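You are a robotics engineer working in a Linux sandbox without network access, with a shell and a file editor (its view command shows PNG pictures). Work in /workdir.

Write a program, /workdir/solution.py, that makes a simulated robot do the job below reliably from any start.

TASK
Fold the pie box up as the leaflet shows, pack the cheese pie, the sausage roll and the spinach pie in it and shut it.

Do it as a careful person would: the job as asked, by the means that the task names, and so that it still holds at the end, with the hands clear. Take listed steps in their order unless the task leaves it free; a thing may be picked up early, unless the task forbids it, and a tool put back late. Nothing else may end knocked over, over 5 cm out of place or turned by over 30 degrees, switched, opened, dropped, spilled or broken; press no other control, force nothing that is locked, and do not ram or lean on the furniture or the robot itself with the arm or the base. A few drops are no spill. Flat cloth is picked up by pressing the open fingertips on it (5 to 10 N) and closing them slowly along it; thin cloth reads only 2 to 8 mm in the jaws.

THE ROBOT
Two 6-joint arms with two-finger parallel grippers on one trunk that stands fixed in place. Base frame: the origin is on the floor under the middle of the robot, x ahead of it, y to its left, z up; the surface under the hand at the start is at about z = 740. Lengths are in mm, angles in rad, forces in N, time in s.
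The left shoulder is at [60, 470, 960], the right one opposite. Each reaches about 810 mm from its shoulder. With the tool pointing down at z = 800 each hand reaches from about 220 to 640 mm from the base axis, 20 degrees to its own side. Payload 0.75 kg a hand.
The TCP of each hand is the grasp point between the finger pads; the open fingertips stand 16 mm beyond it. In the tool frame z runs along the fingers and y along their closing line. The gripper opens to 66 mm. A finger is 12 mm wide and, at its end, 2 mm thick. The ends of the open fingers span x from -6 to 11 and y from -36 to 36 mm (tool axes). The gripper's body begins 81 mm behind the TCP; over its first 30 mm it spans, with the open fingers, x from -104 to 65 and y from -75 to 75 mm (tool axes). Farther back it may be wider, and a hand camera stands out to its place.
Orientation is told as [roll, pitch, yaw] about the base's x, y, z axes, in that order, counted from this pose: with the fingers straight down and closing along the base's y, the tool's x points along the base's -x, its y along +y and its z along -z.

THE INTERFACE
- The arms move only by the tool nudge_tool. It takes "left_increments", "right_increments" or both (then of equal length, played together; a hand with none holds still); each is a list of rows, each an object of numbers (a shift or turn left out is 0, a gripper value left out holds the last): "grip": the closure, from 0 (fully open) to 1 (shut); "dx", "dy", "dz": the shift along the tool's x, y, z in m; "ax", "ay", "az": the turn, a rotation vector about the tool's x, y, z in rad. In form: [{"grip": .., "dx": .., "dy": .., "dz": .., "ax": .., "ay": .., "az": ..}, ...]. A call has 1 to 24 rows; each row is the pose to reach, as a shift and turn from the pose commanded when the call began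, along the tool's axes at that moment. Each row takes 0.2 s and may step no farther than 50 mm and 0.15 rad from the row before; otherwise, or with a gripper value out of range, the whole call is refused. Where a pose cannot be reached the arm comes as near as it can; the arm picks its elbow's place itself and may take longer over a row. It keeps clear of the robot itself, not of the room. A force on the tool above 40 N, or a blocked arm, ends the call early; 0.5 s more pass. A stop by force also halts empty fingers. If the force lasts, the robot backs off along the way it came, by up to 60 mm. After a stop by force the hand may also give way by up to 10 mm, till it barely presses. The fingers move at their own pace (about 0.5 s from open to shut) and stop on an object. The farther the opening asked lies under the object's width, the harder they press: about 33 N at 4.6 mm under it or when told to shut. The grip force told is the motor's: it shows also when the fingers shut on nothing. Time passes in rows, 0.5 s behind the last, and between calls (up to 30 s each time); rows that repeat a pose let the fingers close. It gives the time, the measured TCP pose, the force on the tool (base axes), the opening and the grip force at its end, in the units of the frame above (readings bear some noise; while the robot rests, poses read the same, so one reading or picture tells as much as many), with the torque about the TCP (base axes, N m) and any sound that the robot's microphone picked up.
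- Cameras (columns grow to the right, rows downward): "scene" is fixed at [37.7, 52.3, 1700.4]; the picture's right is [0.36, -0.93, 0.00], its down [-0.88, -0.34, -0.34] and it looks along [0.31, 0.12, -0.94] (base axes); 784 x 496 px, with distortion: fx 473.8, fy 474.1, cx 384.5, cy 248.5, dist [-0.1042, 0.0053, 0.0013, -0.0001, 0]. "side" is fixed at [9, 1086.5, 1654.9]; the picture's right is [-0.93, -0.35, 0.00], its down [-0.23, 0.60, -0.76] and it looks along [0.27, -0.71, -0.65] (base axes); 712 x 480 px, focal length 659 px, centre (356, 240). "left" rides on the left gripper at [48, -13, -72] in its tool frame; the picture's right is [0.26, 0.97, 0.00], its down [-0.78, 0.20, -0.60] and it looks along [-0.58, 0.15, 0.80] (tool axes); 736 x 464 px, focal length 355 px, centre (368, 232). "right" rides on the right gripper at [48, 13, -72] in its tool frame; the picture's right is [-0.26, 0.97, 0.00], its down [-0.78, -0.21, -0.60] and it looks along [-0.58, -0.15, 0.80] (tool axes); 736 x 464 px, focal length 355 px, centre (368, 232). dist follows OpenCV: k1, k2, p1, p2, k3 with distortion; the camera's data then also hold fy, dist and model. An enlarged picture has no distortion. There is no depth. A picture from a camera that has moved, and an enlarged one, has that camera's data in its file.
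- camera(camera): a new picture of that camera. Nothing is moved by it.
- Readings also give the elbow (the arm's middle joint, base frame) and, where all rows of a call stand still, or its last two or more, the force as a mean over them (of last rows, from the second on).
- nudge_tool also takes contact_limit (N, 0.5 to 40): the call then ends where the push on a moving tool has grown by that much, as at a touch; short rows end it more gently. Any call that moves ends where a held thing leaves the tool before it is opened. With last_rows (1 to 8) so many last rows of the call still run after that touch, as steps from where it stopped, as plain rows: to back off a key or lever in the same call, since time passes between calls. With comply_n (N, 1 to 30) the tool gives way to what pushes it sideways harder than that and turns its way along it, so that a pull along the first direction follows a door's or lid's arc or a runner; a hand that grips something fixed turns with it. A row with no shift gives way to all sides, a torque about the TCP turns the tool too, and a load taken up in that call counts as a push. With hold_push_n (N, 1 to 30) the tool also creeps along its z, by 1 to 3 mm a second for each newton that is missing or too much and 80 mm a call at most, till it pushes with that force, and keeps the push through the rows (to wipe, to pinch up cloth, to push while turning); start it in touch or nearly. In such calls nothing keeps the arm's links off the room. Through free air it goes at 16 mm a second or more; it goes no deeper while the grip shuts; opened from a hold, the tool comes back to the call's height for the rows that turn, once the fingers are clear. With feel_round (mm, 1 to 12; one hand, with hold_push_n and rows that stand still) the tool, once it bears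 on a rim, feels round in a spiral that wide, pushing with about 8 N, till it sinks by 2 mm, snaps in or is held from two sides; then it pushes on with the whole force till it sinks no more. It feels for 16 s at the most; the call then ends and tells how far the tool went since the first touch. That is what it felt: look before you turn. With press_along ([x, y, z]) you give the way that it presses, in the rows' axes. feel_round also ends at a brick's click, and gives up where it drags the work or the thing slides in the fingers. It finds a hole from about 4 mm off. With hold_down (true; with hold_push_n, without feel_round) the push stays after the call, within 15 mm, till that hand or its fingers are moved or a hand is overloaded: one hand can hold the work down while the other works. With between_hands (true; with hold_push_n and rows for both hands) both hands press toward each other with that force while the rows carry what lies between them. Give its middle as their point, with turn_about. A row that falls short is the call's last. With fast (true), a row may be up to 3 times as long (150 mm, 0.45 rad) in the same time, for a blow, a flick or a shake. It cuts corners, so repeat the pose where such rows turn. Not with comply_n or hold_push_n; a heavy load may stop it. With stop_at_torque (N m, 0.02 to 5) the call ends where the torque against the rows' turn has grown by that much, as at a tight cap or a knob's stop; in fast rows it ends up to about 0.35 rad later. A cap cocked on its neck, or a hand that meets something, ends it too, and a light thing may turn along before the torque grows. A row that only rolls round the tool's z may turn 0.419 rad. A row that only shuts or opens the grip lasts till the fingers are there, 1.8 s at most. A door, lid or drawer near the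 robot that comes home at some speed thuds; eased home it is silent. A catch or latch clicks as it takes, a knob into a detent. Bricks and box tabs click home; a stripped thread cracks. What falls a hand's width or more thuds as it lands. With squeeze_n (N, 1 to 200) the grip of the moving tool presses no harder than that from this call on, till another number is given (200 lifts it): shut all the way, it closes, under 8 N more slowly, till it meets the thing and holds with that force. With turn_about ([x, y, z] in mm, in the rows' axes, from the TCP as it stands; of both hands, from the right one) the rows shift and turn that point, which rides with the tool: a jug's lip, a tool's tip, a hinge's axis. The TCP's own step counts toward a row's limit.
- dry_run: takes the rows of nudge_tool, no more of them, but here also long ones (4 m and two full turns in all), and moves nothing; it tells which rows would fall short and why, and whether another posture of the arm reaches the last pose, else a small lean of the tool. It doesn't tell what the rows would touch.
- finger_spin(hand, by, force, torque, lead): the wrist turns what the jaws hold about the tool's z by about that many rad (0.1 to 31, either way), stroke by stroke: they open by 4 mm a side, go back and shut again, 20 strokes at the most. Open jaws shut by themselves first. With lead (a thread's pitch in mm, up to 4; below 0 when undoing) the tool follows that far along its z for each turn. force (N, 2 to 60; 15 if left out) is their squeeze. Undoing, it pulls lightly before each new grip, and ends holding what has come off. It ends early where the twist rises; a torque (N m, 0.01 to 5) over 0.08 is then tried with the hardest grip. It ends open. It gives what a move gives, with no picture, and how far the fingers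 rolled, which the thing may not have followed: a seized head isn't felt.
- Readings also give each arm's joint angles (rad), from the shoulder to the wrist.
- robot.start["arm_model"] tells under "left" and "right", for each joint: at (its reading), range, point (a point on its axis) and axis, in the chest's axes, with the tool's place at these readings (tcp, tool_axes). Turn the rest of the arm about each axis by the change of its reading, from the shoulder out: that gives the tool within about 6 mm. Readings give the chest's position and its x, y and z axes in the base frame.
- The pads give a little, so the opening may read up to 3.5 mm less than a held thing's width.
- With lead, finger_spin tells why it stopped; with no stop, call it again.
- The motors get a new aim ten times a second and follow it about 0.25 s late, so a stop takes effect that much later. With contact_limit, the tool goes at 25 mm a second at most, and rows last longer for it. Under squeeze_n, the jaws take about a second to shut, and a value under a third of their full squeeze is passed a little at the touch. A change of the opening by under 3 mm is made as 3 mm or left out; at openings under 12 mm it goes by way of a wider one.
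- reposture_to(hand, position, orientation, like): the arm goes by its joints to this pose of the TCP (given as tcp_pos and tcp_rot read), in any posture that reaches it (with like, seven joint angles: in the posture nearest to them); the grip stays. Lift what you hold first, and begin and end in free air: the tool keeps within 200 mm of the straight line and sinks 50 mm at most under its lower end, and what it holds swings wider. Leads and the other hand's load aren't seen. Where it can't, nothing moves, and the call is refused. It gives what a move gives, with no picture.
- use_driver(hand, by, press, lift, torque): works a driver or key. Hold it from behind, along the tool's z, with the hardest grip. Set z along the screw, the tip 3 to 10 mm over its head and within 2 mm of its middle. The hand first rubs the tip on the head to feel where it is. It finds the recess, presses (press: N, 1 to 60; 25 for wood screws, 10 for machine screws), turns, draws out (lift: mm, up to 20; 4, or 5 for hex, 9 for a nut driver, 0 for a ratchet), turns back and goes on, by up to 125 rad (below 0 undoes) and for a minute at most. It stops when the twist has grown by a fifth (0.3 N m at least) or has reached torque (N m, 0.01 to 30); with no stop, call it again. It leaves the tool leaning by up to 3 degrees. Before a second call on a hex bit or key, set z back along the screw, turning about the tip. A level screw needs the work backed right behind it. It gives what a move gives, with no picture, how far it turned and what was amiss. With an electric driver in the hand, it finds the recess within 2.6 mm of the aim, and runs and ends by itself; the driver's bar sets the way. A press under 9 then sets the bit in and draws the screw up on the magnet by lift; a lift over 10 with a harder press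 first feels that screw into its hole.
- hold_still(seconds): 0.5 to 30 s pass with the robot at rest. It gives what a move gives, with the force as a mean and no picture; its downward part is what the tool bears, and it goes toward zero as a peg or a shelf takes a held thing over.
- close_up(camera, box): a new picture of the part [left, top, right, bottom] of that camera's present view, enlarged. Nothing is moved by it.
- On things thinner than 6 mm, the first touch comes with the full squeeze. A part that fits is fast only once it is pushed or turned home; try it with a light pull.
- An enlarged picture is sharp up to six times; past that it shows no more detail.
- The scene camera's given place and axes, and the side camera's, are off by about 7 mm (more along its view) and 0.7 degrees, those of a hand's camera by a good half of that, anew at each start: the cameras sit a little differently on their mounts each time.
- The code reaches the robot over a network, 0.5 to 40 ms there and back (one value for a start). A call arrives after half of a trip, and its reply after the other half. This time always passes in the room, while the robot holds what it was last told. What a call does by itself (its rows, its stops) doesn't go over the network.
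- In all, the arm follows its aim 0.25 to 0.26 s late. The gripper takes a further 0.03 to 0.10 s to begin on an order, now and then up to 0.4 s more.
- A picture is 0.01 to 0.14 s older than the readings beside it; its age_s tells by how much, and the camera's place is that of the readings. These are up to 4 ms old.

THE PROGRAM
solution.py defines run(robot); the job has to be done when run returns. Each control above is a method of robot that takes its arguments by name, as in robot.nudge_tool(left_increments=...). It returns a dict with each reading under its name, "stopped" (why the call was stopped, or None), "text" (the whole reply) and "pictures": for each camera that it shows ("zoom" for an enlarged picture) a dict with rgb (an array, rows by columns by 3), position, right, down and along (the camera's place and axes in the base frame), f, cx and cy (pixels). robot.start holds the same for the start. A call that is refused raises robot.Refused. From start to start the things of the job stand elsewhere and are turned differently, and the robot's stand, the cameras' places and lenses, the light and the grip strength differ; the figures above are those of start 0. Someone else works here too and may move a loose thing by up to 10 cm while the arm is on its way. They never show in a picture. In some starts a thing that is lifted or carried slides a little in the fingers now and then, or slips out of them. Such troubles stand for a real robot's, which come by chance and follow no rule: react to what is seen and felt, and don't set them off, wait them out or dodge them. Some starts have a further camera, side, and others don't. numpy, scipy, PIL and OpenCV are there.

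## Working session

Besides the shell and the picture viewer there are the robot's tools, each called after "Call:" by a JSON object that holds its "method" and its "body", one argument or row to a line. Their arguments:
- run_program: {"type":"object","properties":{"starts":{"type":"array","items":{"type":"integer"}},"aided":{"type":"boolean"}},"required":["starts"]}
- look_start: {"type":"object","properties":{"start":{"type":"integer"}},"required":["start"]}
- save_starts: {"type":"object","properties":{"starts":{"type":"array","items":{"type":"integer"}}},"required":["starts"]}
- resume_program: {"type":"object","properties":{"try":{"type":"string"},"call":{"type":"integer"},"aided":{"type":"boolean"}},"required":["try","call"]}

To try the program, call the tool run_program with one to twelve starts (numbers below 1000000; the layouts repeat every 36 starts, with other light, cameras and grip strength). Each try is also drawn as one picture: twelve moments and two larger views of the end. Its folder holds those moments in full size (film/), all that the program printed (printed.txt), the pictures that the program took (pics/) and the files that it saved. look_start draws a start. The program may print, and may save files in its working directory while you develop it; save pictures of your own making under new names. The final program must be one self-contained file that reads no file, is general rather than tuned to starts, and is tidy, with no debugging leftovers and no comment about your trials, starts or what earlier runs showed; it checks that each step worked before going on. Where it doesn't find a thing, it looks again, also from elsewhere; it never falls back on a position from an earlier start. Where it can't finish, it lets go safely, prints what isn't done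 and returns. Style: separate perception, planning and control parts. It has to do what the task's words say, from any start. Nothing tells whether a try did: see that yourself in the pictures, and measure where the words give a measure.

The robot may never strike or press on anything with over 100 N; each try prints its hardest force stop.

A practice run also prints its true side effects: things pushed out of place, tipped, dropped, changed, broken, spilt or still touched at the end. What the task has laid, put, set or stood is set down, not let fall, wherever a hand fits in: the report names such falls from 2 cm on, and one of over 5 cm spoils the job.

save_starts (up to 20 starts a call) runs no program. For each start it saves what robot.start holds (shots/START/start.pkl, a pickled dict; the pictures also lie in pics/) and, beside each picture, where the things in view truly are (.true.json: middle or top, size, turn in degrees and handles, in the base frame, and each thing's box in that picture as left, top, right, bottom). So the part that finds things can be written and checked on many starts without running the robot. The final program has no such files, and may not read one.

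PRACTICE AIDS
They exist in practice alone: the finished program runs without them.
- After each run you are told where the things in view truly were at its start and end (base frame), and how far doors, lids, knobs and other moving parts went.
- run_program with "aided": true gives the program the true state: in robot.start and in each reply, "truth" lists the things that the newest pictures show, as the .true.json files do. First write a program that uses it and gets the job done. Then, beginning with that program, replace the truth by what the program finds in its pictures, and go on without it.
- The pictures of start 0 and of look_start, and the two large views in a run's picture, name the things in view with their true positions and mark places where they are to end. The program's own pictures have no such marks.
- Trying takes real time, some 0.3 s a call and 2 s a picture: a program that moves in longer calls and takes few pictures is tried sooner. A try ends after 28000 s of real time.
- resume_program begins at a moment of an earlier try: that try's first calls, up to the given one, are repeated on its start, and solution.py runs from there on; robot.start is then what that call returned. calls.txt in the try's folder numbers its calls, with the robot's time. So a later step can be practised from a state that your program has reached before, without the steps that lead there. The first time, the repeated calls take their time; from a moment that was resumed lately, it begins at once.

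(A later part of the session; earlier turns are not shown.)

```bash
cd /workdir && cat src/j_hands.py src/e_motion.py
```

```text
class Hands(Motion):
    """Moves that keep clear of what is known to stand around. A move that is cut short raises Trouble."""

    def __init__(self, robot, world):
        super().__init__(robot)
        self.world = world

    def space(self, hand, box=None, without=None):
        other = self.arms[OTHER[hand]]
        parts = {"other " + name: part for name, part in arm_parts(other, other.q, self.width(other.name)).items()}
        return Space(self.arms[hand], {**self.world.things(without), **parts}, box)

    def send(self, rows, widths=None, **options):
        grips = {hand: 1 - np.clip(np.asarray(width, float) / OPEN, 0, 1) for hand, width in (widths or {}).items()}
        stop = self.play(rows, grips, **options)
        if stop or "out of reach" in self.reply["text"]:
            raise Trouble(stop or "a hand could not reach its place")

    def check(self, hand, postures, widths, without=None):
        space = self.space(hand, without=without)
        for q, width in zip(postures, np.broadcast_to(widths, len(postures))):
            gap, part, thing = space.nearest(q, width, ("table", "tray"))
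            if gap < (-12 if thing.startswith("other") else -3 if thing in PASTRIES else 1):
                raise Trouble("the %s hand's %s would meet the %s" % (hand, part, thing))

    def go(self, hand, q, width=None):
        """Goes to a posture round whatever is in the way; the wrist is turned over or back high up."""
        arm = self.arms[hand]
        if q[4] * self.goal[hand][4] < 0:
            self.go(hand, arm.gate(q[4] > 0), width)
            self.reposture(hand, arm.gate(q[4] < 0))
        self.regain(hand)
        if np.abs(q - self.goal[hand]).max() < 1e-3 and width is None:
            return
        space, widest = self.space(hand, self.world.box), max(self.width(hand), width or 0)
        route = space.route(self.goal[hand], q, widest) or space.route(self.goal[hand], q, widest, 12)
        if route is None:
            raise Trouble("the %s hand finds no way round the %s" % (hand, space.nearest(q, widest)[2]))
        self.send({hand: self.swing(hand, *route)}, {} if width is None else {hand: width})

    def home(self, *hands):
        for hand in hands:
            self.go(hand, self.arms[hand].home)

    def glide(self, hand, *poses, step=30.0, rest=0, width=None, without=None, **options):
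        """Goes along straight lines."""
        postures = self.line(hand, *poses, step=step, rest=rest)
        self.check(hand, postures, self.width(hand), without)
        self.send({hand: postures}, {} if width is None else {hand: width}, **options)

    def jaws(self, hand, width, rows=1, **options):
        self.send({hand: [self.goal[hand]] * rows}, {hand: width}, **options)

    def draw_back(self, hand, distance):
        self.glide(hand, self.meant(hand) @ Pose((0, 0, -distance)), step=20)

    def enter(self, stroke, frame, keep_grip=False):
        """Goes to the start of a stroke."""
        pose, width = stroke.keys[0]
        q = self.arms[stroke.hand].posture(frame @ pose, slack=0.15, over=stroke.over)
        if q is None:
            raise Trouble("the %s hand cannot reach %s" % (stroke.hand, np.round(frame(pose.p))))
        self.go(stroke.hand, q, None if keep_grip else width)

    def perform(self, stroke, frame, legs=slice(1, None), keep_grip=False, without=None):
        """Makes these legs of a stroke, coming to rest after each."""
        hand = stroke.hand
        for leg in stroke.legs[legs]:
            postures, widths = self.postures(hand, [frame @ pose for pose, _ in leg]), [width for _, width in leg]
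            self.check(hand, postures, widths, without)
            self.send({hand: postures}, {} if keep_grip else {hand: widths})

    def toward(self, hand, q, rows):
        return [self.goal[hand] + (q - self.goal[hand]) * (i + 1) / rows for i in range(rows)]

    def from_here(self, hand, poses, tip=TIP):
        """Postures for poses that start from where a pushing arm truly is."""
        return self.postures(hand, poses, tip, seed=self.arms[hand].q)

    def bear(self, hand, force, q=None, tip=TIP, rows=4):
        """Pushes with a force against what holds the tip back."""
        arm = self.arms[hand]
        self.send({hand: self.toward(hand, arm.loaded(arm.q if q is None else q, force, tip), rows)})

    def unload(self, hand, shift):
        """Stops pushing and goes off by the shift."""
        pose, count = self.pose(hand), 1 + int(norm(shift) / 15)
        away = self.from_here(hand, [pose + shift * (i + 1) / count for i in range(count)])
        self.send({hand: self.toward(hand, self.arms[hand].q.copy(), 2) + away})

    def pin(self, hand, force):
        """Presses the shut fingers down, somewhat along their own line so that they don't skid."""
        way = 0.25 * unit(self.pose(hand).R[:, 2] * (1, 1, 0)) - UP
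        self.bear(hand, 0.6 * force * way, self.goal[hand])
        gain = 0.8
        for _ in range(3):
            self.bear(hand, gain * force * way, rows=2)
            missing = force - self.force(hand)[2]
            if abs(missing) < 3:
                break
            gain = min(gain + 0.8 * missing / force, 1.3)

    def pry(self, hand, edge, outward, length):
        """From the table beside a flap: slides a fingertip against its edge and, pushing on, lifts it by friction."""
        arm, tip, down, push = self.arms[hand], fingertip(OPEN / 2), 9, 9
        self.bear(hand, -0.7 * down * UP, self.goal[hand], tip)
        start = self.pose(hand)
        slide = -outward * ((start(tip) - edge) @ outward + 3)
        rows = [arm.loaded(q, -down * (UP + 0.8 * outward), tip)
                for q in self.from_here(hand, [start + slide * share for share in np.linspace(0, 1, 5)], tip)]
        self.send({hand: self.toward(hand, rows[0], 2) + rows[1:]})
        self.bear(hand, -down * UP - (push + 3) * outward, tip=tip)
        start, angles = self.pose(hand), rad(np.arange(0, 61, 5))
        spokes = [outward * np.cos(angle) + UP * np.sin(angle) for angle in angles]
        arc = [Pose(start(tip) + (spoke - outward) * length, turn(0.35 * angle * np.cross(outward, UP)) @ start.R) @ Pose(-tip)
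               for spoke, angle in zip(spokes, angles)]
        rows = [arm.loaded(q, -push * spoke, tip) for q, spoke in zip(self.from_here(hand, arc, tip), spokes)]
        self.send({hand: self.toward(hand, rows[0], 2) + rows[1:]})
        self.unload(hand, 25 * spokes[-1])

    def drag(self, paths):
        """Presses shut fingers lightly on the blank and takes it along; paths gives each hand's poses."""
        pressing = {"hold_push_n": 3, "press": -UP}
        for hand, poses in paths.items():
            self.go(hand, self.arms[hand].posture(poses[0] + 27 * UP, slack=0.1), 0)
            self.glide(hand, poses[0] + 8 * UP)
        self.send({hand: [self.goal[hand]] * 7 for hand in paths}, **pressing)
        rows = {}
        for hand, poses in paths.items():
            rise = (self.meant(hand).p - poses[0].p) * UP
            rows[hand] = self.postures(hand, [pose + rise for pose in poses[1:] + poses[-1:]])
        self.send(rows, **pressing)
        self.send({hand: self.line(hand, self.meant(hand) + 50 * UP) for hand in paths})


class Trouble(Exception):
    """A step that did not go as planned."""


STIFFNESS = 2.0


class Motion:
    """Moves the arms along paths of true tool poses, making up for the joints' sag and friction."""

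    def __init__(self, robot):
        self.robot = robot
        self.arms = {h: Arm(h, robot.start) for h in HANDS}
        self.clicks = 0
        self.read(robot.start)
        self.aim, self.goal, self.way, self.sure = {}, {}, {}, {}
        for hand in HANDS:
            self.forget(hand)
            self.sure[hand] = False

    def read(self, reply):
        self.reply = reply
        self.clicks += reply["text"].count("click")
        for hand, arm in self.arms.items():
            arm.q = arm.refined(np.array(reply[hand + "_joint angles"])[JOINTS], reply[hand + "_tcp_pos"])
        return reply

    def forget(self, hand):
        """Takes the arm's command to be where the arm is."""
        arm = self.arms[hand]
        self.aim[hand], self.goal[hand], self.way[hand] = arm.nominal(arm.q), arm.q.copy(), np.zeros(6)
        self.sure[hand] = False

    def pose(self, hand):
        return self.arms[hand].pose()

    def meant(self, hand):
        """The pose that the hand was last sent to."""
        return self.arms[hand].pose(self.goal[hand])

    def force(self, hand):
        return np.array(self.reply[hand + "_contact_force"], float)

    def width(self, hand):
        return self.reply[hand + "_width"]

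    def postures(self, hand, poses, tip=TIP, slack=0.06, seed=None):
        arm, result = self.arms[hand], [self.goal[hand] if seed is None else seed]
        for pose in poses:
            q = arm.solve(pose, result[-1], tip, slack)
            if q is None:
                raise Trouble("the %s hand cannot reach %s" % (hand, np.round(pose.p)))
            result.append(q)
        return result[1:]

    def command(self, hand, q):
        """The pose to command so that the arm goes on to the posture."""
        arm = self.arms[hand]
        self.way[hand] = np.clip(self.way[hand] + (q - self.goal[hand]) / 0.004, -1, 1)
        self.goal[hand] = q
        low, high = arm.limits.T
        return arm.nominal(np.clip(q - arm.lag(q, self.way[hand]), low + 0.005, high - 0.005))

    def play(self, rows, grip=None, press=None, **options):
        """Plays rows of joint postures, {hand: [q]}; tells why the call was stopped, if it was."""
        count = max(len(r) for r in rows.values())
        for first in range(0, count, 24):
            request, played = {}, {}
            for hand, postures in rows.items():
                played[hand] = [(self.goal[hand], self.aim[hand])]
                for i in range(first, min(first + 24, count)):
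                    q = postures[min(i, len(postures) - 1)]
                    played[hand].append((q, self.within_step(played[hand][-1][1], self.command(hand, q))))
                closures = np.broadcast_to((grip or {}).get(hand), count)[first:]
                request[hand + "_increments"] = [self.row(hand, pose, closure)
                                                 for (_, pose), closure in zip(played[hand][1:], closures)]
                if press is not None:
                    options["press_along"] = (self.aim[hand].R.T @ press).tolist()
            reply = self.read(self.robot.nudge_tool(**request, **options))
            self.follow(played, press, options.get("hold_push_n", 0))
            if reply["stopped"]:
                return reply["stopped"]
        return None

    def follow(self, played, press, push):
        """Works out where the last call has left the commands."""
        stop = self.reply["stopped"] or ""
        on_line = "lies on the row's line" in stop
        for hand, arm in self.arms.items():
            if "force" in stop and not on_line or hand + " hand out of reach" in self.reply["text"]:
                self.forget(hand)
            elif hand in played:
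                now = arm.nominal(arm.q)
                self.aim[hand] = played[hand][-1][1]
                if stop:
                    marks = [pose for _, pose in played[hand]]
                    between = [a.toward(b, s) for a, b in zip(marks, marks[1:]) for s in np.linspace(0, 1, 9)]
                    self.aim[hand] = min(between, key=lambda pose: norm(pose.p - now.p))
                    self.goal[hand], self.sure[hand] = arm.q.copy(), False
                if press is not None:
                    crept = press * ((now.p - arm.nominal(self.goal[hand]).p) @ press)
                    self.aim[hand] += crept + press * push / STIFFNESS
                    q = arm.solve(self.meant(hand) + crept, self.goal[hand], slack=0.3)
                    self.goal[hand], self.sure[hand] = arm.q.copy() if q is None else q, False

    @staticmethod
    def within_step(start, pose):
        shift, angle = start.gap(pose)
        return start.toward(pose, min(1.0, 49 / max(shift, 1e-9), 0.147 / max(angle, 1e-9)))

    def row(self, hand, pose, grip):
        step = self.aim[hand].inverse() @ pose
        values = np.r_[step.p / 1000, turn_vector(step.R)]
        row = {key: float(v) for key, v in zip(("dx", "dy", "dz", "ax", "ay", "az"), values)}
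        if grip is not None:
            row["grip"] = float(grip)
        return row

    def regain(self, hand):
        """In free air: sets the command anew in absolute terms, once it is no longer known exactly."""
        if not self.sure[hand]:
            self.reposture(hand, self.goal[hand])

    def reposture(self, hand, q):
        pose = self.command(hand, q)
        angles = Rotation.from_matrix(pose.R @ FINGERS_DOWN).as_euler("xyz")
        self.read(self.robot.reposture_to(hand=hand, position=pose.p.tolist(), orientation=angles.tolist(),
                                          like=np.insert(q, 2, 0).tolist()))
        self.aim[hand], self.sure[hand] = pose, True

    def line(self, hand, *poses, step=30.0, rest=0, tip=TIP):
        """Postures along straight lines from the present goal through the poses."""
        path, start = [], self.meant(hand)
        for pose in poses:
            shift, angle = start.gap(pose)
            count = max(1, int(np.ceil(max(shift / step, angle / 0.12))))
            path += [start.toward(pose, (i + 1) / count) for i in range(count)]
            start = pose
        return self.postures(hand, path + [start] * rest, tip)

    def swing(self, hand, *goals):
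        """Postures along straight lines in joint space."""
        arm, path = self.arms[hand], []
        start = self.goal[hand]
        for goal in goals:
            marks = [arm.nominal(start + (goal - start) * s) for s in np.linspace(0, 1, 13)]
            gaps = np.array([a.gap(b) for a, b in zip(marks, marks[1:])])
            effort = np.r_[0, np.cumsum(np.maximum(gaps[:, 0] / 38, gaps[:, 1] / 0.125) + 1e-6)]
            count = int(np.ceil(effort[-1]))
            shares = np.interp(np.linspace(0, effort[-1], count + 1)[1:], effort, np.linspace(0, 1, 13))
            path += [start + (goal - start) * s for s in shares]
            start = goal
        return path

    def move(self, hand, *poses, step=30.0, rest=0, grip=None, **options):
        return self.play({hand: self.line(hand, *poses, step=step, rest=rest)}, {hand: grip}, **options)

    def wait(self, seconds):
        self.read(self.robot.hold_still(seconds=seconds))
```

```bash
cd /workdir && cat src/h_moves.py
```

```text
class Stroke:
    """A path for one hand in the frame of the box. make turns a key into a tool pose and an opening of the jaws.

    The first leg holds only the start; each further leg leads on to the next key in short steps.
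    """

    def __init__(self, hand, make, keys, over=False, stride=10.0):
        self.hand, self.over = hand, over
        keys = np.array(keys, float).reshape(len(keys), -1)
        self.legs = [[make(*keys[0])]]
        for a, b in zip(keys, keys[1:]):
            (start, was), (end, width) = make(*a), make(*b)
            shift, angle = start.gap(end)
            count = 1 + int(max(shift / stride, angle / 0.09, abs(width - was) / 12))
            self.legs.append([make(*(a + (b - a) * (i + 1) / count)) for i in range(count)])
        self.keys = [leg[-1] for leg in self.legs]
        self.start, self.end = self.keys[0][0], self.keys[-1][0]


def fingertip(y):
    return TIP + vec(0, y, 0)


def own_frames(angles):
    return Box(Pose(), angles).frames()


def beside(side, finger=-1, frame=Pose()):
    """Makes poses from keys (u, v, z, lean, tilt, heading, opening) told for the right side; mirrored for the left.

    The point is that of one fingertip, or with finger 0 the middle between them.
    """
    s = SIDES[side]

    def make(u, v, z, lean, tilt, heading, width):
        if s < 0:
            lean, heading = 180 - lean, 180 - heading
        tip = fingertip(finger * s * width / 2)
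        return frame @ tool_pose(vec(s * u, v, z), lean, tilt, lean - 90 - heading, tip), width

    return make


def pinching(hand, grasp, back, width):
    """Brings the open jaws along their own line to a grasp."""
    return Stroke(hand, lambda distance: (grasp @ Pose((0, 0, -distance)), width), [back, 0], stride=15)


def across_card(u, v, pointing, up):
    """A grasp of the flat blank by its faces, the fingers pointing to that azimuth and the tool's y up or down."""
    z, y = vec(np.cos(rad(pointing)), np.sin(rad(pointing)), 0), up * UP
    R = np.stack([np.cross(y, z), y, z], 1)
    return Pose(vec(u, v, 1) - R @ TIP, R)


WALLS = {"back": 1, "front": -1}
EAR_LENGTH = 54.5


def pinning(wall):
    """Sets the right hand's shut fingers on a wall's right ear."""
    def make(z):
        return tool_pose(vec(122, WALLS[wall] * 88, z), 0, 32, 0 if wall == "back" else 180), 0

    return Stroke("right", make, [30, 3], stride=14)


def prying(wall):
    """Sets a fingertip of the left hand on the table just off the end of a wall's left ear."""
    def make(z):
        return tool_pose(vec(-153, WALLS[wall] * 85, z), 180, 7, 0, fingertip(OPEN / 2)), OPEN

    return Stroke("left", make, [25, 1], stride=12)


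def by_the_ear(wall, angle, ear_angle):
    """The tool that holds a wall's left ear."""
    ear = "left %s ear" % wall
    grasp = across_card(-119, 87, -27, -1) if wall == "back" else across_card(-118, -94, 23, 1)
    return own_frames({wall: angle, ear: ear_angle})[ear] @ grasp + 2 * UP


def wall_raising(wall):
    """Slips a finger under a wall's pried-up left ear, shuts the jaws at the fourth key and rolls the wall upright."""
    s, R = WALLS[wall], by_the_ear(wall, 0, 45).R

    def make(share, u, z, angle, ear_angle, width):
        under = Pose(vec(u, s * (87 - 0.4 * (u + 119)), z) - R @ fingertip(s * 22), R)
        return under.toward(by_the_ear(wall, angle, ear_angle), share), width

    keys = [(0, -165, 30, 2, 42, 44), (0, -160, 7, 2, 42, 44), (0, -122, 7, 2, 42, 44)]
    keys += [(1, -122, 7, *angles, 0) for angles in ((2, 42), (45, 25), (90, 0))]
    return Stroke("left", make, keys, over=True)


def wall_creasing(wall):
    """Rolls the held wall far past upright, so that it stands once it springs back."""
    top = (156, -32) if wall == "back" else (146, -27)
    return Stroke("left", lambda *angles: (by_the_ear(wall, *angles), 0), [(90, 0), (135, -22), top, (106, -6)], over=True)


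def front_grip(angle=90, lean=23):
    return pinching("left", own_frames({"front": angle})["front"] @ across_card(-35, -100.5, 90 - lean, -1), 45, 40)


def side_grip(side, lean=24, height=32):
    return pinching(side, beside(side)(88.3, 4, height, -90, lean, -90, 0)[0], 75, 26)


def tipped(side, angle):
    """The box with that side lifted by the angle; a side wall that still lies flat stays on the table."""
    s = SIDES[side]
    pivot, R = vec(-140 if side == "right" else 91, 0, 0), turn((0, -s * rad(angle), 0))
    return Pose(pivot - R @ pivot, R)


def back_ear_folding(side, angles):
    """One finger sweeps the back ear in, below the lid's wing. It dwells at the last key but one."""
    s, ear = SIDES[side], side + " back ear"
    first, last = ((-22, 52, -100, 30), (-28, 50, -100, 30)) if s > 0 else ((-10, 50, -90, 30), (-10, 55, -110, 30))

    def behind(angle, out, up, gap):
        return tuple(own_frames({**angles, ear: angle})[ear]((s * (88.5 + out), 58.5 + up, 1 - gap)) * (s, 1, 1))

    keys = [behind(0, 85, 60, 26) + first, behind(0, 42, 35, 24) + first, behind(0, 42, 34, 3) + first,
            behind(35, 42, 33, 3) + first, behind(70, 42, 32, 3) + first, behind(110, 42, 32, 3) + last,
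            behind(148, 42, 32, 3) + last, (80, 8, 62) + last, (125, -15, 85, -15 if s > 0 else 0, 46, -95, 0)]
    return Stroke(side, beside(side), keys)


def front_ear_folding(side):
    keys = [(140, -82, 85, 0, 42), (130, -80, 28, 0, 42), (126, -38, 28, 0, 42), (103, -19, 28, 0, 44),
            (75, -18, 28, 5, 46), (55, -32, 30, 15, 48), (78, -18, 50, 5, 42), (130, -25, 80, 0, 42)]
    return Stroke(side, beside(side), [key + (-95, 0) if side == "right" else key[:3] + (12, 38, -90, 0) for key in keys])


def side_raising(side):
    """The open jaws go round the side wall's end like a fork, and the lower finger lifts it upright."""
    leans = (10, 8, 0, -12, -22) if side == "right" else (0, 0, -5, -10, -15)

    def under(radius, angle):
        c, s = np.cos(rad(angle)), np.sin(rad(angle))
        return 90.7 + radius * c + 2 * s, -25 if side == "right" else -25 - angle / 6, radius * s - 1

    keys = [(250, -25, -18, leans[0], 62), (185, -25, -24, leans[0], 62), under(85, 5) + (leans[1], 60),
            under(66, 30) + (leans[2], 54), under(56, 60) + (leans[3], 46), under(54, 89) + (leans[4], 40)]
    keys += [under(*polar) + (leans[3], 46) for polar in ((56, 60), (80, 40), (150, 38), (170, 45))]
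    return Stroke(side, beside(side), [key + (90, OPEN) for key in keys])


def back_squaring(angles):
    """Takes the folded right back ear from above and draws the back wall upright by it."""
    ear = "right back ear"
    grasp = own_frames({"back": 90, ear: 90})[ear].inverse() @ beside("right")(88.5, 20, 32, -90, 31, -90, 0)[0]

    def make(back, angle, ear_angle, width):
        return own_frames({"back": angle, ear: ear_angle})[ear] @ grasp @ Pose((0, 0, -back)), width

    now = angles["back"], angles[ear]
    return Stroke("left", make, [(50, *now, 30), (0, *now, 30), (0, *now, 0), (0, 93, 89, 0)], stride=6)


def side_rolling(side):
    """One finger pushes the side wall upright, rolls its inner half over the ears and ends with the jaws round it."""
    if side == "right":
        first, rest = (0, 29, -106), ((-10, 32, -97), (-30, 33, -90), (-50, 30, -90), (-70, 26, -90), (-82, 23, -90))
    else:
        first, rest = (-15, 17, -109), ((-22, 19, -101), (-40, 22, -92), (-60, 22, -90), (-80, 23, -90), (-90, 22, -90))
    points = [(200, -18, 75), (160, -18, 78), (125, -18, 84), (92, -15, 95), (52, -12, 96), (42, -8, 70), (50, -2, 42),
              (70, 2, 25)]
    widths = 50, 50, 50, 55, 56, 56, 45, 23
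    return Stroke(side, beside(side), [(*p, *attitude, w) for p, attitude, w in zip(points, (first,) * 3 + rest, widths)])


def side_locking(side):
    return beside(side)(87, 4, 27, -90, 23, -90, 0)[0]


class Berth:
    """Where a pastry goes in the box, how the tool leans to the front and sideways, and how far off its middle it is held."""

    def __init__(self, u, v, lean, sideways, ahead=0):
        self.u, self.v, self.lean, self.sideways, self.ahead = u, v, lean, sideways, ahead


BERTHS = {"cheese pie": Berth(-50, 22, 22, 18), "spinach pie": Berth(52, 26, 22, -18), "sausage roll": Berth(1, -5, 14, 0, 9)}


def leaning(point, lean, sideways):
    R = turn((0, rad(sideways), 0)) @ tool_pose(vec(0, 0, 0), -90, lean, -90).R
    return Pose(point - R @ TIP, R)


def picking(hand, name, height):
    """Comes down on a pastry, in a frame at its middle whose x lies along the closing line."""
    berth = BERTHS[name]

    def make(z):
        return leaning(vec(0, -berth.ahead, height + z), berth.lean - 3, 0.3 * berth.sideways), OPEN

    return Stroke(hand, make, [70, 20, 0], stride=12)


def placing(hand, name):
    berth, width = BERTHS[name], PASTRIES[name].width
    short = min(0, 8 - berth.v)

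    def make(out, back, z, sideways):
        return leaning(vec(berth.u * out, berth.v + short * back, z), berth.lean, berth.sideways * sideways), width

    return Stroke(hand, make, [(0.5, 1, 100, 0.5), (0.6, 1, 60, 0.8), (0.85, 0.5, 29, 1), (1, 0, 19, 1)], stride=12)


def upright_lid(angles):
    """The frame in which the lid stands as it would on an upright back wall."""
    return own_frames(angles)["lid"] @ own_frames({"back": 90})["lid"].inverse()


def lid_grip(angles):
    return pinching("right", beside("right", frame=upright_lid(angles))(66, 58.5, 103, 0, 66, 180, 0)[0], 85, 40)


def wing_folding(side, angles):
    """One finger sweeps the wing round to the front while the other stays behind the lid."""
    path = [(85, -22, 65, 56), (44, -14, 54, 56), (34, 25, 54, 56), (10, 42, 54, 58), (-15, 41, 54, 56),
            (-32, 30, 54, 40), (-37, 20, 54, 23), (-15, 42, 54, 56), (15, 44, 54, 58), (60, 44, 70, 58)]
    keys = [(83 + out, 58.5 - ahead, 65 + up, 0, 62, 180, width) for out, ahead, up, width in path]
    return Stroke(side, beside(side, 1, upright_lid(angles)), keys)


def tuck_folding(angles):
    """Folds the tuck flap only so far that it stays springy enough to hold the lid shut."""
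    path = [(-22, 75, 56), (-14, 38, 56), (20, 40, 56), (42, 18, 58), (45, -5, 58), (40, -22, 52), (45, -5, 58),
            (48, 20, 60), (45, 65, 60)]
    keys = [(30, 58.5 - ahead, 179 + up, 0, 15, 0, width) for ahead, up, width in path]
    return Stroke("left", beside("left", -1, upright_lid(angles)), keys)


def tuck_grip(angles):
    return pinching("left", own_frames(angles)["tuck"] @ across_card(-25, 272.5, -90, -1), 60, 40)


def shutting(angles):
    """The jaws straddle the lid's edge, one finger on the lid and one on the tuck flap, and steer the flap inside."""
    hinge, upright = own_frames(angles)["lid"]((-10, 122.7, 1)), beside("left")(0, 0, 0, 0, 0, 180, 0)[0].R

    def along(angle):
        return vec(0, -np.sin(rad(angle)), np.cos(rad(angle)))

    def on_lid(lid):
        return hinge + 78.8 * along(lid) + along(lid - 90)

    def on_tuck(lid, tuck):
        return hinge + 113.8 * along(lid) + 29 * along(lid + tuck) + along(lid + tuck - 90)

    def make(u, v, z, pitch, width):
        R = turn((rad(pitch), 0, 0)) @ upright
        return Pose(vec(u, v, z) - R @ TIP, R), width

    def key(point, pitch, width, finger):
        return (*make(*point, pitch, width)[0](fingertip(finger * width / 2)), pitch, width)

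    def on_both(lid, tuck):
        span = on_lid(lid) - on_tuck(lid, tuck)
        return key(on_lid(lid), deg(np.arctan2(span[2], span[1])), norm(span), -1)

    first = on_tuck(angles["lid"], angles["tuck"])
    keys = [key(point, -5, 60, 1) for point in (first + 30 * UP, first, on_tuck(10, 78), on_tuck(25, 85))]
    keys += [key(on_tuck(42, 92), -5, 56, 1)]
    keys += [on_both(*pair) for pair in ((42, 92), (48, 105), (55, 113), (62, 113), (70, 111))]
    keys += [key(on_lid(lid), pitch, width, -1) for lid, pitch, width in ((71, 14, 52), (76, 5, 62), (84, -4, 62), (93, -8, 62))]
    return Stroke("left", make, keys, stride=6)
```

```bash
cd /workdir && cat src/i_plan.py src/g2_eyes.py dev/hook.py
```

```text
TRAY = block(*(TRAY_SIZE[0] / 2 * vec(-1, 1)), *(TRAY_SIZE[1] / 2 * vec(-1, 1)), 0, 9)
LEAFLET = frustum((0, 200, -600, 600, 0), (300 * np.tan(LEAFLET_LEAN), 200, -600, 600, 300), 40)


class World:
    """What is known of the things on the table. Packed pastries have their poses in the frame of the box."""

    def __init__(self):
        self.box = self.leaflet = self.tray = self.near_edge = None
        self.pastries, self.packed = {}, {}

    def things(self, without=None):
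        poses = {"leaflet": self.leaflet, "tray": self.tray, **self.pastries}
        solids = {"leaflet": LEAFLET, "tray": TRAY, **{name: kind.solid for name, kind in PASTRIES.items()}}
        return {name: solids[name].placed(pose) for name, pose in poses.items() if pose is not None and name != without}


class Station:
    """What a step asks of the box's place: the strokes to be made there, the shapes that the box takes on the way,
    how it is lifted, and the place (x, y, yaw in degrees) at which the arms are most at ease."""

    def __init__(self, preferred, strokes, shapes, lift=Pose()):
        self.preferred, self.strokes, self.lift = vec(*preferred), list(strokes), lift
        self.shapes = [bulk(angles) for angles in shapes]


def bulk(angles):
    return {name: PANELS[name].solid.placed(frame) for name, frame in own_frames(angles).items()}


def between(start, goal, stride):
    """Poses of the box from start to goal, no point of it moving much farther than the stride."""
    shift, angle = start.gap(goal)
    count = 1 + int(max(shift, 250 * angle) / stride)
    return [start.toward(goal, (i + 1) / count) for i in range(count)]


def along_way(poses, stride):
    return [pose for a, b in zip(poses, poses[1:]) for pose in between(a, b, stride)]


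class Planner:
    """Chooses where the box is worked on, how it gets there, and how pastries are taken."""

    OFFSETS = sorted(product(range(-72, 97, 12), range(-96, 157, 12), range(-24, 25, 4)),
                     key=lambda o: o[0] ** 2 + 0.5 * o[1] ** 2 + 12 * o[2] ** 2)

    def __init__(self, arms, world):
        self.arms, self.world, self.chosen = arms, world, {}

    def spaces(self, margin, box=None, without=None):
        """The room around each arm. The table is let down by the margin, since strokes end close to it."""
        things = {**self.world.things(without), "table": ROOM["table"].placed(Pose(-margin * UP))}
        return {hand: Space(arm, things, box) for hand, arm in self.arms.items()}

    def postures(self, stroke, frame, space, margin, touch=("table",)):
        """The postures for a stroke's keys, or None. With a margin they are also well within the joints' range."""
        arm, result = space.arm, []
        slack = 0.02 if margin > 5 else 0.06
        for tool, _ in stroke.keys:
            pose = frame @ tool
            q = arm.solve(pose, result[-1], slack=slack) if result else arm.posture(pose, slack=slack, over=stroke.over)
            if q is None or arm.ease(q) < margin - 5:
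                return None
            result.append(q)
        clear = all(space.gap(q, width, touch) >= margin for q, (_, width) in zip(result, stroke.keys))
        return result if clear else None

    def obstacles(self):
        return Solids({"deck": ROOM["deck"], **self.world.things()})

    def leeway(self, shape, pose, obstacles):
        """How far a box of that shape stays from the things around it and from slipping over the table's edge."""
        gaps = Solids({name: solid.placed(pose) for name, solid in shape.items()}).gaps(obstacles).min(0)
        gaps[obstacles.names.index("leaflet")] += 4
        return min(gaps.min(), pose(PANELS["floor"].corners)[:, 0].min() - self.world.near_edge + 35)

    def suits(self, station, flat, margin, spaces=None, obstacles=None):
        pose, spaces, obstacles = flat @ station.lift, spaces or self.spaces(margin), obstacles or self.obstacles()
        if any(self.leeway(shape, pose, obstacles) < margin for shape in station.shapes):
            return False
        for stroke in station.strokes:
            if self.postures(stroke, pose, spaces[stroke.hand], margin) is None:
                station.strokes.sort(key=lambda other: other is not stroke)
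                return False
        return True

    def place(self, station):
        """The place nearest to the preferred one that suits the step."""
        obstacles, key = self.obstacles(), tuple(station.preferred)
        if key in self.chosen and self.suits(station, self.chosen[key], 7):
            return self.chosen[key]
        for margin in (14, 7):
            spaces = self.spaces(margin)
            for x, y, yaw in station.preferred + self.OFFSETS:
                self.chosen[key] = on_table(x, y, rad(yaw))
                if self.suits(station, self.chosen[key], margin, spaces, obstacles):
                    return self.chosen[key]
        raise Trouble("there is no room for the box")

    def way(self, start, goal, lift=Pose()):
        """Poses by which the box can slide from start to goal without meeting anything."""
        shape, obstacles = bulk(self.world.box.angles), self.obstacles()
        needed = min([8] + [self.leeway(shape, end @ lift, obstacles) - 1.5 for end in (start, goal)])
        middle = start.toward(goal, 0.5)
        shifts = sorted(product(range(-60, 61, 20), range(-40, 121, 20)), key=norm)
        turns = [middle.R, start.R, goal.R]
        for vias in [[]] + [[Pose(middle.p + (*shift, 0), R)] for shift in shifts for R in turns]:
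            poses = [start] + vias + [goal]
            if all(self.leeway(shape, pose @ lift, obstacles) >= needed for pose in along_way(poses, 12)):
                return poses
        raise Trouble("there is no way for the box")

    def pad(self, hand, way):
        """A fingertip's poses in the air and on a flat panel, for sliding the blank along as much of a way as can be."""
        box, s = self.world.box, SIDES[hand]
        space = self.spaces(8, box)[hand]
        spots = [(195, 0, "inner"), (115, -88, "front ear"), (115, 88, "back ear"), (208, 38, "inner"),
                 (208, -38, "inner"), (120, 0, "outer"), (30, 0, None)]
        attitudes = ((-105, 30), (-105, 38), (-70, 30), (-40, 20)) if s > 0 else ((40, 30), (90, 25), (0, 25), (0, 5))
        frames, best = box.frames(), []
        for (u, v, part), (lean, tilt), spin in product(spots, attitudes, (180, 0)):
            spot = vec(s * u, v, 1)
            if frames[hand + " " + part if part else "floor"](spot)[2] > TABLE + 4:
                continue
            poses = [tool_pose(pose(spot) + 2 * UP, lean, tilt, spin) for pose in way]
            postures = [space.arm.posture(poses[0] + 27 * UP)]
            if postures[0] is None or space.gap(postures[0], 0, ("table",)) < 12:
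                continue
            free = self.spaces(8)[hand]
            for pose in poses:
                q = space.arm.solve(pose, postures[-1])
                if q is None or space.arm.ease(q) < 8 or free.gap(q, 0, ("table",)) < 8:
                    break
                postures.append(q)
            best = max(best, poses[:len(postures) - 1], key=len)
            if len(best) == len(way):
                break
        return best

    def grasp(self, hand, name):
        """The stroke that takes a pastry, and the frame that it is made in."""
        pose, kind = self.world.pastries[name], PASTRIES[name]
        on_tray = self.world.tray is not None and all(np.abs(self.world.tray.inverse()(pose.p)[:2]) < TRAY_SIZE / 2)
        stroke, options = picking(hand, name, 11 if on_tray else 8), []
        space = self.spaces(10, self.world.box, name)[hand]
        for yaw in rad(range(0, 360, 15) if kind.round else (90, 270)):
            frame = pose @ Pose(R=turn((0, 0, yaw)))
            postures = self.postures(stroke, frame, space, -3, ("table", "tray"))
            if postures:
                q = postures[-1]
                ease, gap = min(space.arm.ease(q), 40), min(space.gap(q, OPEN, ("table", "tray")), 12)
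                options.append((abs(q[5]) - 0.05 * ease - 0.3 * gap, frame))
        if not options:
            raise Trouble("the %s is out of reach" % name)
        return stroke, min(options, key=lambda option: option[0])[1]

    def viewpoints(self, hand):
        """Postures from which a hand's camera sees the blank, with the wrist turned in many ways."""
        arm, middle = self.arms[hand], self.world.box.pose((0, 50, 0))
        inward, space = unit((arm.shoulder - middle) * (1, 1, 0)), self.spaces(0)[hand]
        for spin, aside, tilt in ((-190, 35, 25), (-140, -40, 35), (-90, 0, 5), (-60, 45, 35), (0, -30, 20), (50, 10, 35)):
            R = tool_pose(middle, deg(np.arctan2(inward[1], inward[0])) + aside, tilt, spin).R
            sight = R @ vec(-0.35, 0, 0.93)
            for back in range(0, 320, 20):
                q = arm.posture(Pose(middle + 230 * sight / sight[2] + back * inward - R @ vec(48, 0, -72), R))
                if q is not None and arm.ease(q) > 20 and space.gap(q, OPEN) > 45:
                    yield q
                    break


def wall_station(wall, angles):
    """The back wall is raised near the robot and creased farther out, where the front wall is done next."""
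    strokes = [pinning(wall), prying(wall), wall_raising(wall)]
    if wall == "back":
        return Station((345, 185, -96), strokes, [angles])
    return Station((415, 195, -104), strokes + [wall_creasing(name) for name in WALLS], [angles, {**angles, "back": 152}])


def holding(side):
    """How the box is held while a side is folded."""
    return front_grip() if side == "right" else side_grip("right")


def ear_station(side, angles):
    strokes = [back_ear_folding(side, angles), front_ear_folding(side), holding(side)]
    if side == "right":
        return Station((385, 150, -102), strokes, [angles], tipped(side, 18))
    return Station((392, 148, -85), strokes, [angles])


def raising_station(side, angles):
    preferred, tip = ((370, 140, -92), 15) if side == "right" else ((392, 148, -85), 13)
    return Station(preferred, [side_raising(side), holding(side)], [angles], tipped(side, tip))


def rolling_station(side, angles):
    strokes = [side_rolling(side), holding(side)]
    if side == "right":
        return Station((368, 155, -83), strokes + [back_squaring(angles), side_grip("right")], [angles])
    return Station((405, 150, -72), strokes, [angles])


def turning_grip():
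    """The left hand's hold on its own side wall, high enough to miss what lies in the box."""
    return side_grip("left", 16, 45)


def packing_station(angles):
    return Station((335, 95, -3), [placing("right", name) for name in BERTHS] + [turning_grip()], [angles])


def lid_station(angles):
    folded = {**angles, "lid": 0, "tuck": 62}
    strokes = [wing_folding(side, folded) for side in SIDES] + [lid_grip(folded), tuck_folding(folded), tuck_grip(folded)]
    return Station((385, 150, -86), strokes + [shutting(folded), turning_grip()], [angles])


def camera_pose(picture):
    return Pose(picture["position"], nearest_rotation(np.array([picture[key] for key in ("right", "down", "along")]).T))


CREEP = {name: 2.0 for name in PANELS if name != "floor"}


class Eyes:
    """Takes the pictures and finds the things in them."""

    def __init__(self, motion):
        self.motion, self.arms = motion, motion.arms
        self.pictures = dict(motion.robot.start["pictures"])
        for name in ("scene",) + HANDS:
            if name not in self.pictures:
                self.pictures[name] = motion.robot.camera(camera=name)["pictures"][name]
        self.scene = camera_pose(self.pictures["scene"])

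    def enlarged(self, camera, box=None):
        height, width = self.pictures[camera]["rgb"].shape[:2]
        reply = self.motion.robot.close_up(camera=camera, box=[int(edge) for edge in box or (0, 0, width, height)])
        return reply["pictures"]["zoom"]

    def overhead(self, focus, margin=40):
        """The scene camera's view of some points."""
        picture = self.pictures["scene"]
        local = self.scene.inverse()(focus)
        pixels = local[:, :2] / local[:, 2:] * picture["f"] + (picture["cx"], picture["cy"])
        size = np.array(picture["rgb"].shape[1::-1])
        low, high = pixels.min(0), pixels.max(0)
        half = size / 2 * min(1.0, np.max((high - low + 2 * margin * picture["f"] / local[:, 2].mean()) / size))
        middle = np.clip((low + high) / 2, half, size - half)
        return View(self.enlarged("scene", [*(middle - half), *(middle + half)]), self.scene, focus, 0.7)

    def lens(self, hand, picture):
        """Where a picture says that a hand's camera sits on the tool."""
        return self.arms[hand].nominal(self.arms[hand].q).inverse() @ camera_pose(picture)

    def from_hand(self, hand, focus, slack=1.5):
        arm, picture = self.arms[hand], self.enlarged(hand)
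        view = View(picture, arm.pose() @ self.lens(hand, picture) @ arm.mount, focus, slack)
        view.lens = self.lens(hand, picture)
        return view

    def faces(self, hand, point):
        """Whether a point is near and before a hand's camera."""
        local = self.arms[hand].pose().inverse()(point) - (48, 0, -72)
        return norm(local) < 380 and unit(local) @ vec(-0.58, 0, 0.81) > 0.6

    def table(self):
        corners = [(x, y, TABLE) for x in (200, 720) for y in (-450, 550)]
        return self.overhead(np.array(corners, float))

    def box(self, box, pose_doubt, doubts):
        """A fit of the box, starting from what is believed of it."""
        focus = np.vstack(outlines(box))
        views = [self.overhead(focus, 25 + 1.5 * pose_doubt[0])]
        views += [self.from_hand(hand, focus) for hand in HANDS if self.faces(hand, box.pose((0, 0, 30)))]
        return Fit(views, box, pose_doubt, {**CREEP, **doubts}).solve()

    def sight_blank(self, hand, box):
        """What a hand's camera makes of the flat blank, for calibrating; None if it isn't seen well."""
        view = self.from_hand(hand, np.vstack(outlines(box)), 0)
        fit = Fit([view], box, floating(25, 5), {}).solve()
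        if fit.agreement < 0.75 or fit.matched < 50:
            return None
        return self.arms[hand].q.copy(), view.lens, Sighting(fit, 0.9)

# ---------------------------------------------------------------- dev hook
import pickle, time, os, traceback
np.set_printoptions(precision=1, suppress=True, linewidth=200)
_LOG=open('log.txt','w')
def log(*a):
    _LOG.write(' '.join(str(x) for x in a)+'\n'); _LOG.flush()
TN={'front wall':'front','back wall':'back','lid':'lid','tuck flap':'tuck'}
for _s in('left','right'): TN.update({_s+' front ear':_s+' front ear',_s+' back ear':_s+' back ear',_s+' outer wall':_s+' outer',_s+' wall top':_s+' top',_s+' inner wall':_s+' inner',_s+' lid wing':_s+' wing'})
SH={n:{'front':'FW','back':'BW','lid':'LID','tuck':'TK'}.get(n) or ''.join(w[0] for w in n.split()).upper() for n in PANELS}
class T: box=None; ang={}; mid={}; pies={}; n=0; looks=[]; pics=[]; mute=set(); cpu=0
def fv(v): return '[%s]'%' '.join('%.0f'%x for x in v)
def note_truth(r):
    pts={}
    for t in r.get('truth') or []:
        n=t['name']
        if n=='pie box': T.box=on_table(*t['centre'][:2],rad(t['yaw'])); T.tilt=t['tilt']; pts['floor']=t['centre']
        elif n[8:] in TN and n.startswith('pie box'): T.ang[TN[n[8:]]]=t['now']; pts[TN[n[8:]]]=t['centre']
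        elif n in PASTRIES or n=='pastry tray': T.pies[n]=t
    if 'floor' in pts and T.tilt>1:
        F=own_frames(T.ang); k=[n for n in pts if n in('floor','front','back','lid','tuck','left outer','right outer','left wing','right wing')]
        mid=lambda n:(PANELS[n].corners.min(0)+PANELS[n].corners.max(0))/2
        A=np.array([F[n](mid(n)) for n in k]); B=np.array([pts[n] for n in k],float)
        if len(k)>3:
            R=Rotation.align_vectors(B-B.mean(0),A-A.mean(0))[0].as_matrix(); T.box=Pose(np.array(pts['floor'])-R@UP,R)
def tbox(): return Box(T.box,T.ang)
def st(b,thr=3.5):
    tl=deg(np.arccos(min(1,b.pose.R[2,2])))
    return 'box(%.0f,%.0f,%.0f)%s '%(*b.pose.p[:2],deg(b.yaw),' z%.0f tilt%.0f'%(b.pose.p[2]-TABLE,tl) if tl>1 else '')+' '.join('%s=%.0f'%(SH[n],a) for n,a in b.angles.items() if abs(a)>thr and not(n in T.mute and abs(a-90)<4))
def pies():
    return ' '.join('%s%s/%d/%d'%(k[:2],fv(T.box.inverse()(t['centre'])),(t['yaw']-deg(Box(T.box).yaw)+90)%180-90,t['tilt']) for k,t in T.pies.items() if k in PASTRIES and norm(T.box.inverse()(t['centre']))<130)
class Proxy:
    def __init__(s,r): s.r=r; s.start=r.start; s.Refused=r.Refused; note_truth(r.start)
    def __getattr__(s,n):
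        def f(**k):
            r=getattr(s.r,n)(**k); T.n+=1; note_truth(r); s.job.trace(n,k,r); return r
        return f
_View=View.__init__
def _view(s,picture,pose,focus,slack=0.0):
    _View(s,picture,pose,focus,slack); s.meta=dict(n=T.n,p=pose.p,R=pose.R,focus=np.array(focus),slack=slack,f=picture['f'],cx=picture['cx'],cy=picture['cy']); T.pics.append(s.meta)
View.__init__=_view
raw=lambda b:(b.pose.p,b.pose.R,dict(b.angles))
class Dev(Job):
    def __init__(s,robot):
        p=Proxy(robot); p.job=s; s.trace=lambda *a:None; super().__init__(p); del s.trace; s.last=''
    def trace(s,n,k,r):
        if n not in('nudge_tool','reposture_to','hold_still'): return
        snd=[l[:110] for l in r['text'].split('\n') if any(x in l for x in('sound','heard','out of reach'))]
        now=st(tbox()) if T.box else ''
        if now!=s.last or snd or r['stopped']:
            o=[]
            for h in HANDS:
                if h+'_increments' in k:
                    a=s.hands.arms[h]; q=np.array(r[h+'_joint angles'])[JOINTS]; B=T.box or s.box.pose
                    o.append('%s%s w%.0f F%s'%(h[0],fv(B.inverse()(a.pose(q)(TIP))),r[h+'_width'],fv(B.R.T@r[h+'_contact_force'])))
            log('    #%d t%.0f'%(T.n,r['time_s']),*o,now,(r['stopped'] or '')[:90],*snd); s.last=now
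    def perceive(s,box,pose_doubt,doubts):
        T.pics=[]; t=time.process_time(); err=None
        if TRUTH:
            fit=s.eyes.box(box,pose_doubt,doubts); b=fit.box; ag='ag%.2f/%d'%(fit.agreement,fit.matched)
        else:
            ag=''
            try: b=super().perceive(box,pose_doubt,doubts)
            except Trouble as e: b=box; err=e
        if T.box:
            tb=tbox(); d=tb.pose.inverse()@b.pose; e=['%s%+.0f'%(SH[n],b.angles[n]-a) for n,a in tb.angles.items() if abs(b.angles[n]-a)>4]
            log('  look #%d v%d %s %.1fs d%s r%s'%(T.n,len(T.pics),ag,time.process_time()-t,fv(d.p),fv(deg(turn_vector(d.R)))),*e,'LOST' if err else '')
        else: log('  look #%d'%T.n,st(b),'LOST' if err else '')
        T.looks.append(dict(pics=T.pics,prior=raw(box),pose_doubt=pose_doubt,doubts=doubts,truth=raw(tbox()) if T.box else None,step=s.step,got=raw(b),pies=dict(T.pies),arms={h:(a.pose().p,a.pose().R,s.hands.width(h)) for h,a in s.hands.arms.items()},holds=list(s.holds)))
        if err: raise err
        return tbox() if TRUTH else b
    def spot(s,hand,name):
        p=super().spot(hand,name); t=T.pies.get(name)
        if t: log('  spot #%d'%T.n,name,'scene',fv(s.world.pastries[name].p[:2]-t['centre'][:2]),'hand',p and fv(p.p[:2]-t['centre'][:2]),p and '%.0f'%((deg(Box(p).yaw)-t['yaw']+90)%180-90))
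        return p
    def attempt(s,name,step):
        s.step=name; log('== %s  #%d t%.0f cpu%.0f'%(name,T.n,s.hands.reply['time_s'],time.process_time()),st(tbox()) if T.box else '',pies() if T.box else '')
        if STOP and name.startswith(STOP): raise StopIteration
        def g():
            try: step()
            except Exception as e: log('!! %s: %s'%(name,e),'<'.join(f.name for f in traceback.extract_tb(e.__traceback__)[:0:-1])); raise
        super().attempt(name,g)
        T.mute|={n for n in PANELS if any(n.startswith(x) and 'wing' not in n for x in s.locked)}
        if name.startswith('find'):
            for h,a in s.hands.arms.items(): log('  cal',h,deg(a.offsets),a.mount.p,a.stand(a.shoulder)-a.shoulder)
            if T.box and s.box: d=T.box.inverse()@s.box.pose; log('  blank err',d.p,deg(turn_vector(d.R)),'leaflet',s.world.leaflet.p,'tray',s.world.tray and s.world.tray.p,list(s.world.pastries))
        s.states=getattr(s,'states',{}); h=s.hands
        s.states[T.n]=pickle.dumps(pack_state((s.world,s.holds,s.locked,s.surveyed,s.eyes.scene,h.aim,h.goal,h.way,h.sure,{k:(a.offsets,a.mount,a.stand) for k,a in h.arms.items()})))
        pickle.dump(dict(looks=T.looks,states=s.states),open('rec.pkl','wb'))
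def pack_state(x):
    if isinstance(x,dict): return {k:pack_state(v) for k,v in x.items()}
    if isinstance(x,(tuple,list)): return type(x)(pack_state(v) for v in x)
    if isinstance(x,(Pose,Box,World,Hold)): return {'__c':type(x).__name__,**pack_state(vars(x))}
    return x
def unpack_state(x):
    if isinstance(x,dict):
        d={k:unpack_state(v) for k,v in x.items() if k!='__c'}
        if '__c' not in x: return d
        o=object.__new__(globals()[x['__c']]); o.__dict__.update(d); return o
    return type(x)(unpack_state(v) for v in x) if isinstance(x,(tuple,list)) else x
def run(robot):
    j=Dev(robot)
    if STATE:
        h=j.hands; w,j.holds,j.locked,j.surveyed,j.eyes.scene,h.aim,h.goal,h.way,h.sure,cal=unpack_state(pickle.loads(STATE[1])); j.world.__dict__.update(vars(w)); T.n=STATE[0]
        for k,a in h.arms.items(): a.offsets,a.mount,a.stand=cal[k]
        T.ang=dict(j.angles); j.eyes.table(); j.step='resume'
    try: j.run()
    except StopIteration: pass
    log('END t%.0f cpu%.0f'%(j.hands.reply['time_s'],time.process_time()),st(tbox()) if T.box else '',pies() if T.box else '')
```

```bash
cd /workdir && ./lg 62_start0 2>/dev/null; ls -d runs/06[2-9]*; for d in runs/062_start0 runs/062_start5; do echo $d; grep -v "^    #" $d/log.txt | cut -c1-220; done
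```

```text
runs/062_start0
runs/062_start5
runs/062_start0
== find the things  #0 t0 cpu1 box(322,276,-76)  
  cal left [ 0.4 -0.   0.2 -2.8  1.1 -3. ] [-4.3 -0.2 -0.3] [-0.2 -0.9  1. ]
  cal right [ 0.2  0.1  0.  -1.3  1.2 -0.5] [ 2.6 -0.1  7. ] [ 0.1  1.3 -0.4]
  blank err [-1.9 -4.1  0. ] [ 0.  0. -0.] leaflet [622.1 258.1 740. ] tray [380. -54. 740.] ['cheese pie', 'sausage roll', 'spinach pie']
== raise the back wall  #31 t64 cpu5 box(322,276,-76)  
  look #34 v1 ag0.99/366 0.2s d[-2 -4 0] r[-0 0 -0] 
  look #43 v2 ag0.99/423 0.5s d[-1 -5 0] r[-0 -0 0] 
  look #48 v1 ag0.98/323 0.2s d[-1 -5 0] r[-0 -0 0] 
  look #57 v2 ag0.97/413 0.6s d[-1 -5 0] r[-0 -0 -0] 
  look #62 v1 ag0.98/322 0.2s d[-1 -5 0] r[-0 -0 -0] 
  look #71 v2 ag0.97/420 0.5s d[-0 -4 0] r[-0 -0 -0] 
  look #78 v2 ag0.99/428 0.4s d[-0 -4 -0] r[-0 -0 0] 
  look #84 v2 ag0.98/379 0.4s d[-0 -4 -0] r[-0 -0 0] 
  look #93 v2 ag0.98/373 0.6s d[-1 -4 -0] r[-0 -0 0] 
  look #95 v2 ag0.98/372 0.4s d[-1 -4 -0] r[-0 -0 0] 
  look #104 v2 ag0.98/373 0.6s d[-1 -4 -0] r[-0 -0 -0] 
  look #112 v2 ag0.99/560 0.5s d[-1 -3 -0] r[-0 0 0] 
  look #120 v2 ag0.78/419 0.6s d[-2 -4 0] r[0 -0 0] 
  look #123 v2 ag0.85/455 0.4s d[1 -4 0] r[0 -0 -0] RO+5 RT-4 RI-4 
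!! raise the back wall: the box has been moved confirm<carry<raise_wall
  look #130 v1 ag0.67/288 1.8s d[1 -4 0] r[0 -0 -1] BW+5 LID+52 TK-16 LBE-7 LW+11 RBE-6 RW+5 
== raise the back wall  #130 t192 cpu16 box(399,273,-109) BW=40 LBE=20 
  look #134 v2 ag0.86/358 0.5s d[1 -4 0] r[0 0 -1] 
  look #143 v2 ag0.91/391 0.7s d[1 -4 0] r[-0 0 -0] 
  look #153 v2 ag0.93/519 0.4s d[-0 -3 0] r[-0 0 -0] 
  look #161 v2 ag0.93/500 0.7s d[-1 -4 0] r[0 -0 -0] LBE-12 RFE-4 
!! raise the back wall: the ear has slipped from the jaws raise_wall
  look #169 v1 ag0.91/373 2.0s d[-0 -5 0] r[0 0 -0] RBE-4 
== raise the back wall  #169 t254 cpu21 box(315,233,-98) BW=36 LBE=19 
  look #173 v2 ag0.93/417 0.5s d[-0 -5 0] r[0 0 -0] 
  look #182 v2 ag0.94/463 0.5s d[0 -4 0] r[-0 0 0] 
  look #191 v2 ag0.94/495 0.5s d[-0 -3 0] r[0 -0 0] 
  look #199 v2 ag0.92/434 0.9s d[-1 -4 0] r[0 -0 -1] 
!! raise the back wall: the ear has slipped from the jaws raise_wall
  look #207 v1 ag0.98/355 2.0s d[-1 -4 0] r[0 0 -0] 
== raise the back wall  #207 t314 cpu26 box(289,226,-92) BW=36 LBE=19 
  look #211 v2 ag0.99/406 0.4s d[-1 -4 0] r[0 0 -0] 
  look #220 v2 ag0.97/446 0.5s d[0 -4 0] r[0 0 -0] 
  look #229 v2 ag0.98/474 0.5s d[-1 -4 0] r[0 -0 -0] 
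  look #237 v2 ag0.90/464 0.8s d[-1 -4 0] r[0 -0 -0] 
!! raise the back wall: the ear has slipped from the jaws raise_wall
  look #245 v1 ag0.98/356 1.9s d[-1 -4 0] r[0 -0 -0] 
END t374 cpu32 box(288,226,-93) BW=36 LBE=19 
runs/062_start5
== find the things  #0 t0 cpu1 box(319,163,-57)  
  cal left [ 0.3 -0.4  0.  -1.9  1.1  1.7] [ 2.8  0.8 -0.5] [-0.5 -0.3  0.4]
  cal right [ 0.1 -0.2 -0.1  0.1  0.6 -0.6] [-2.  -0.1  4.5] [ 0.3  0.5 -0.4]
  blank err [-2.9 -4.   0. ] [ 0.   0.  -0.1] leaflet [614. 148. 740.] tray [ 356. -195.  740.] ['cheese pie', 'sausage roll', 'spinach pie']
== raise the back wall  #31 t64 cpu6 box(319,163,-57)  
  look #35 v2 ag0.98/387 0.4s d[-3 -4 0] r[-0 -0 -0] 
  look #44 v2 ag0.95/420 0.6s d[-0 -4 -0] r[-0 -0 0] 
  look #50 v2 ag0.95/389 0.4s d[-1 -4 0] r[0 -0 -0] 
  look #59 v2 ag0.97/401 0.5s d[-0 -5 -0] r[-0 -0 0] 
  look #65 v2 ag0.99/372 0.5s d[-1 -4 0] r[0 -0 0] 
  look #74 v2 ag0.98/386 0.6s d[0 -4 -0] r[0 -0 0] 
  look #80 v2 ag0.98/368 0.4s d[0 -4 0] r[0 -0 0] 
  look #89 v2 ag0.98/388 0.6s d[0 -4 -0] r[0 -0 0] 
  look #95 v2 ag0.99/369 0.4s d[0 -4 0] r[0 -0 -0] 
  look #104 v2 ag0.96/401 0.6s d[0 -5 -0] r[-0 0 0] 
!! raise the back wall: the blank does not slide to its place slide<raise_wall
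  look #113 v1 ag0.96/370 1.9s d[0 -5 0] r[-0 0 0] LBE+13 LO-5 LT+7 LI+7 RBE+15 RO-5 RT+10 RI+10 
== raise the back wall  #113 t146 cpu14 box(279,189,-89)  
  look #118 v2 ag0.93/353 0.5s d[0 -4 -0] r[-0 -0 0] 
  look #124 v2 ag0.91/334 0.5s d[0 -4 -0] r[-0 -0 0] 
  look #133 v2 ag0.91/373 0.7s d[0 -4 -0] r[-0 -0 0] 
  look #141 v2 ag0.98/535 0.4s d[0 -5 0] r[0 -0 -1] 
  look #149 v2 ag0.78/330 0.7s d[-0 -5 0] r[-0 -0 -0] RO+5 
  look #152 v2 ag0.87/378 0.4s d[1 -5 0] r[0 -0 -0] 
  look #162 v1 ag0.98/311 0.6s d[3 -5 -0] r[0 -0 -1] RBE+8 
== raise the front wall  #162 t235 cpu19 box(418,207,-113) BW=87 RBE=-8 
END t235 cpu19 box(418,207,-113) BW=87 RBE=-8 
```

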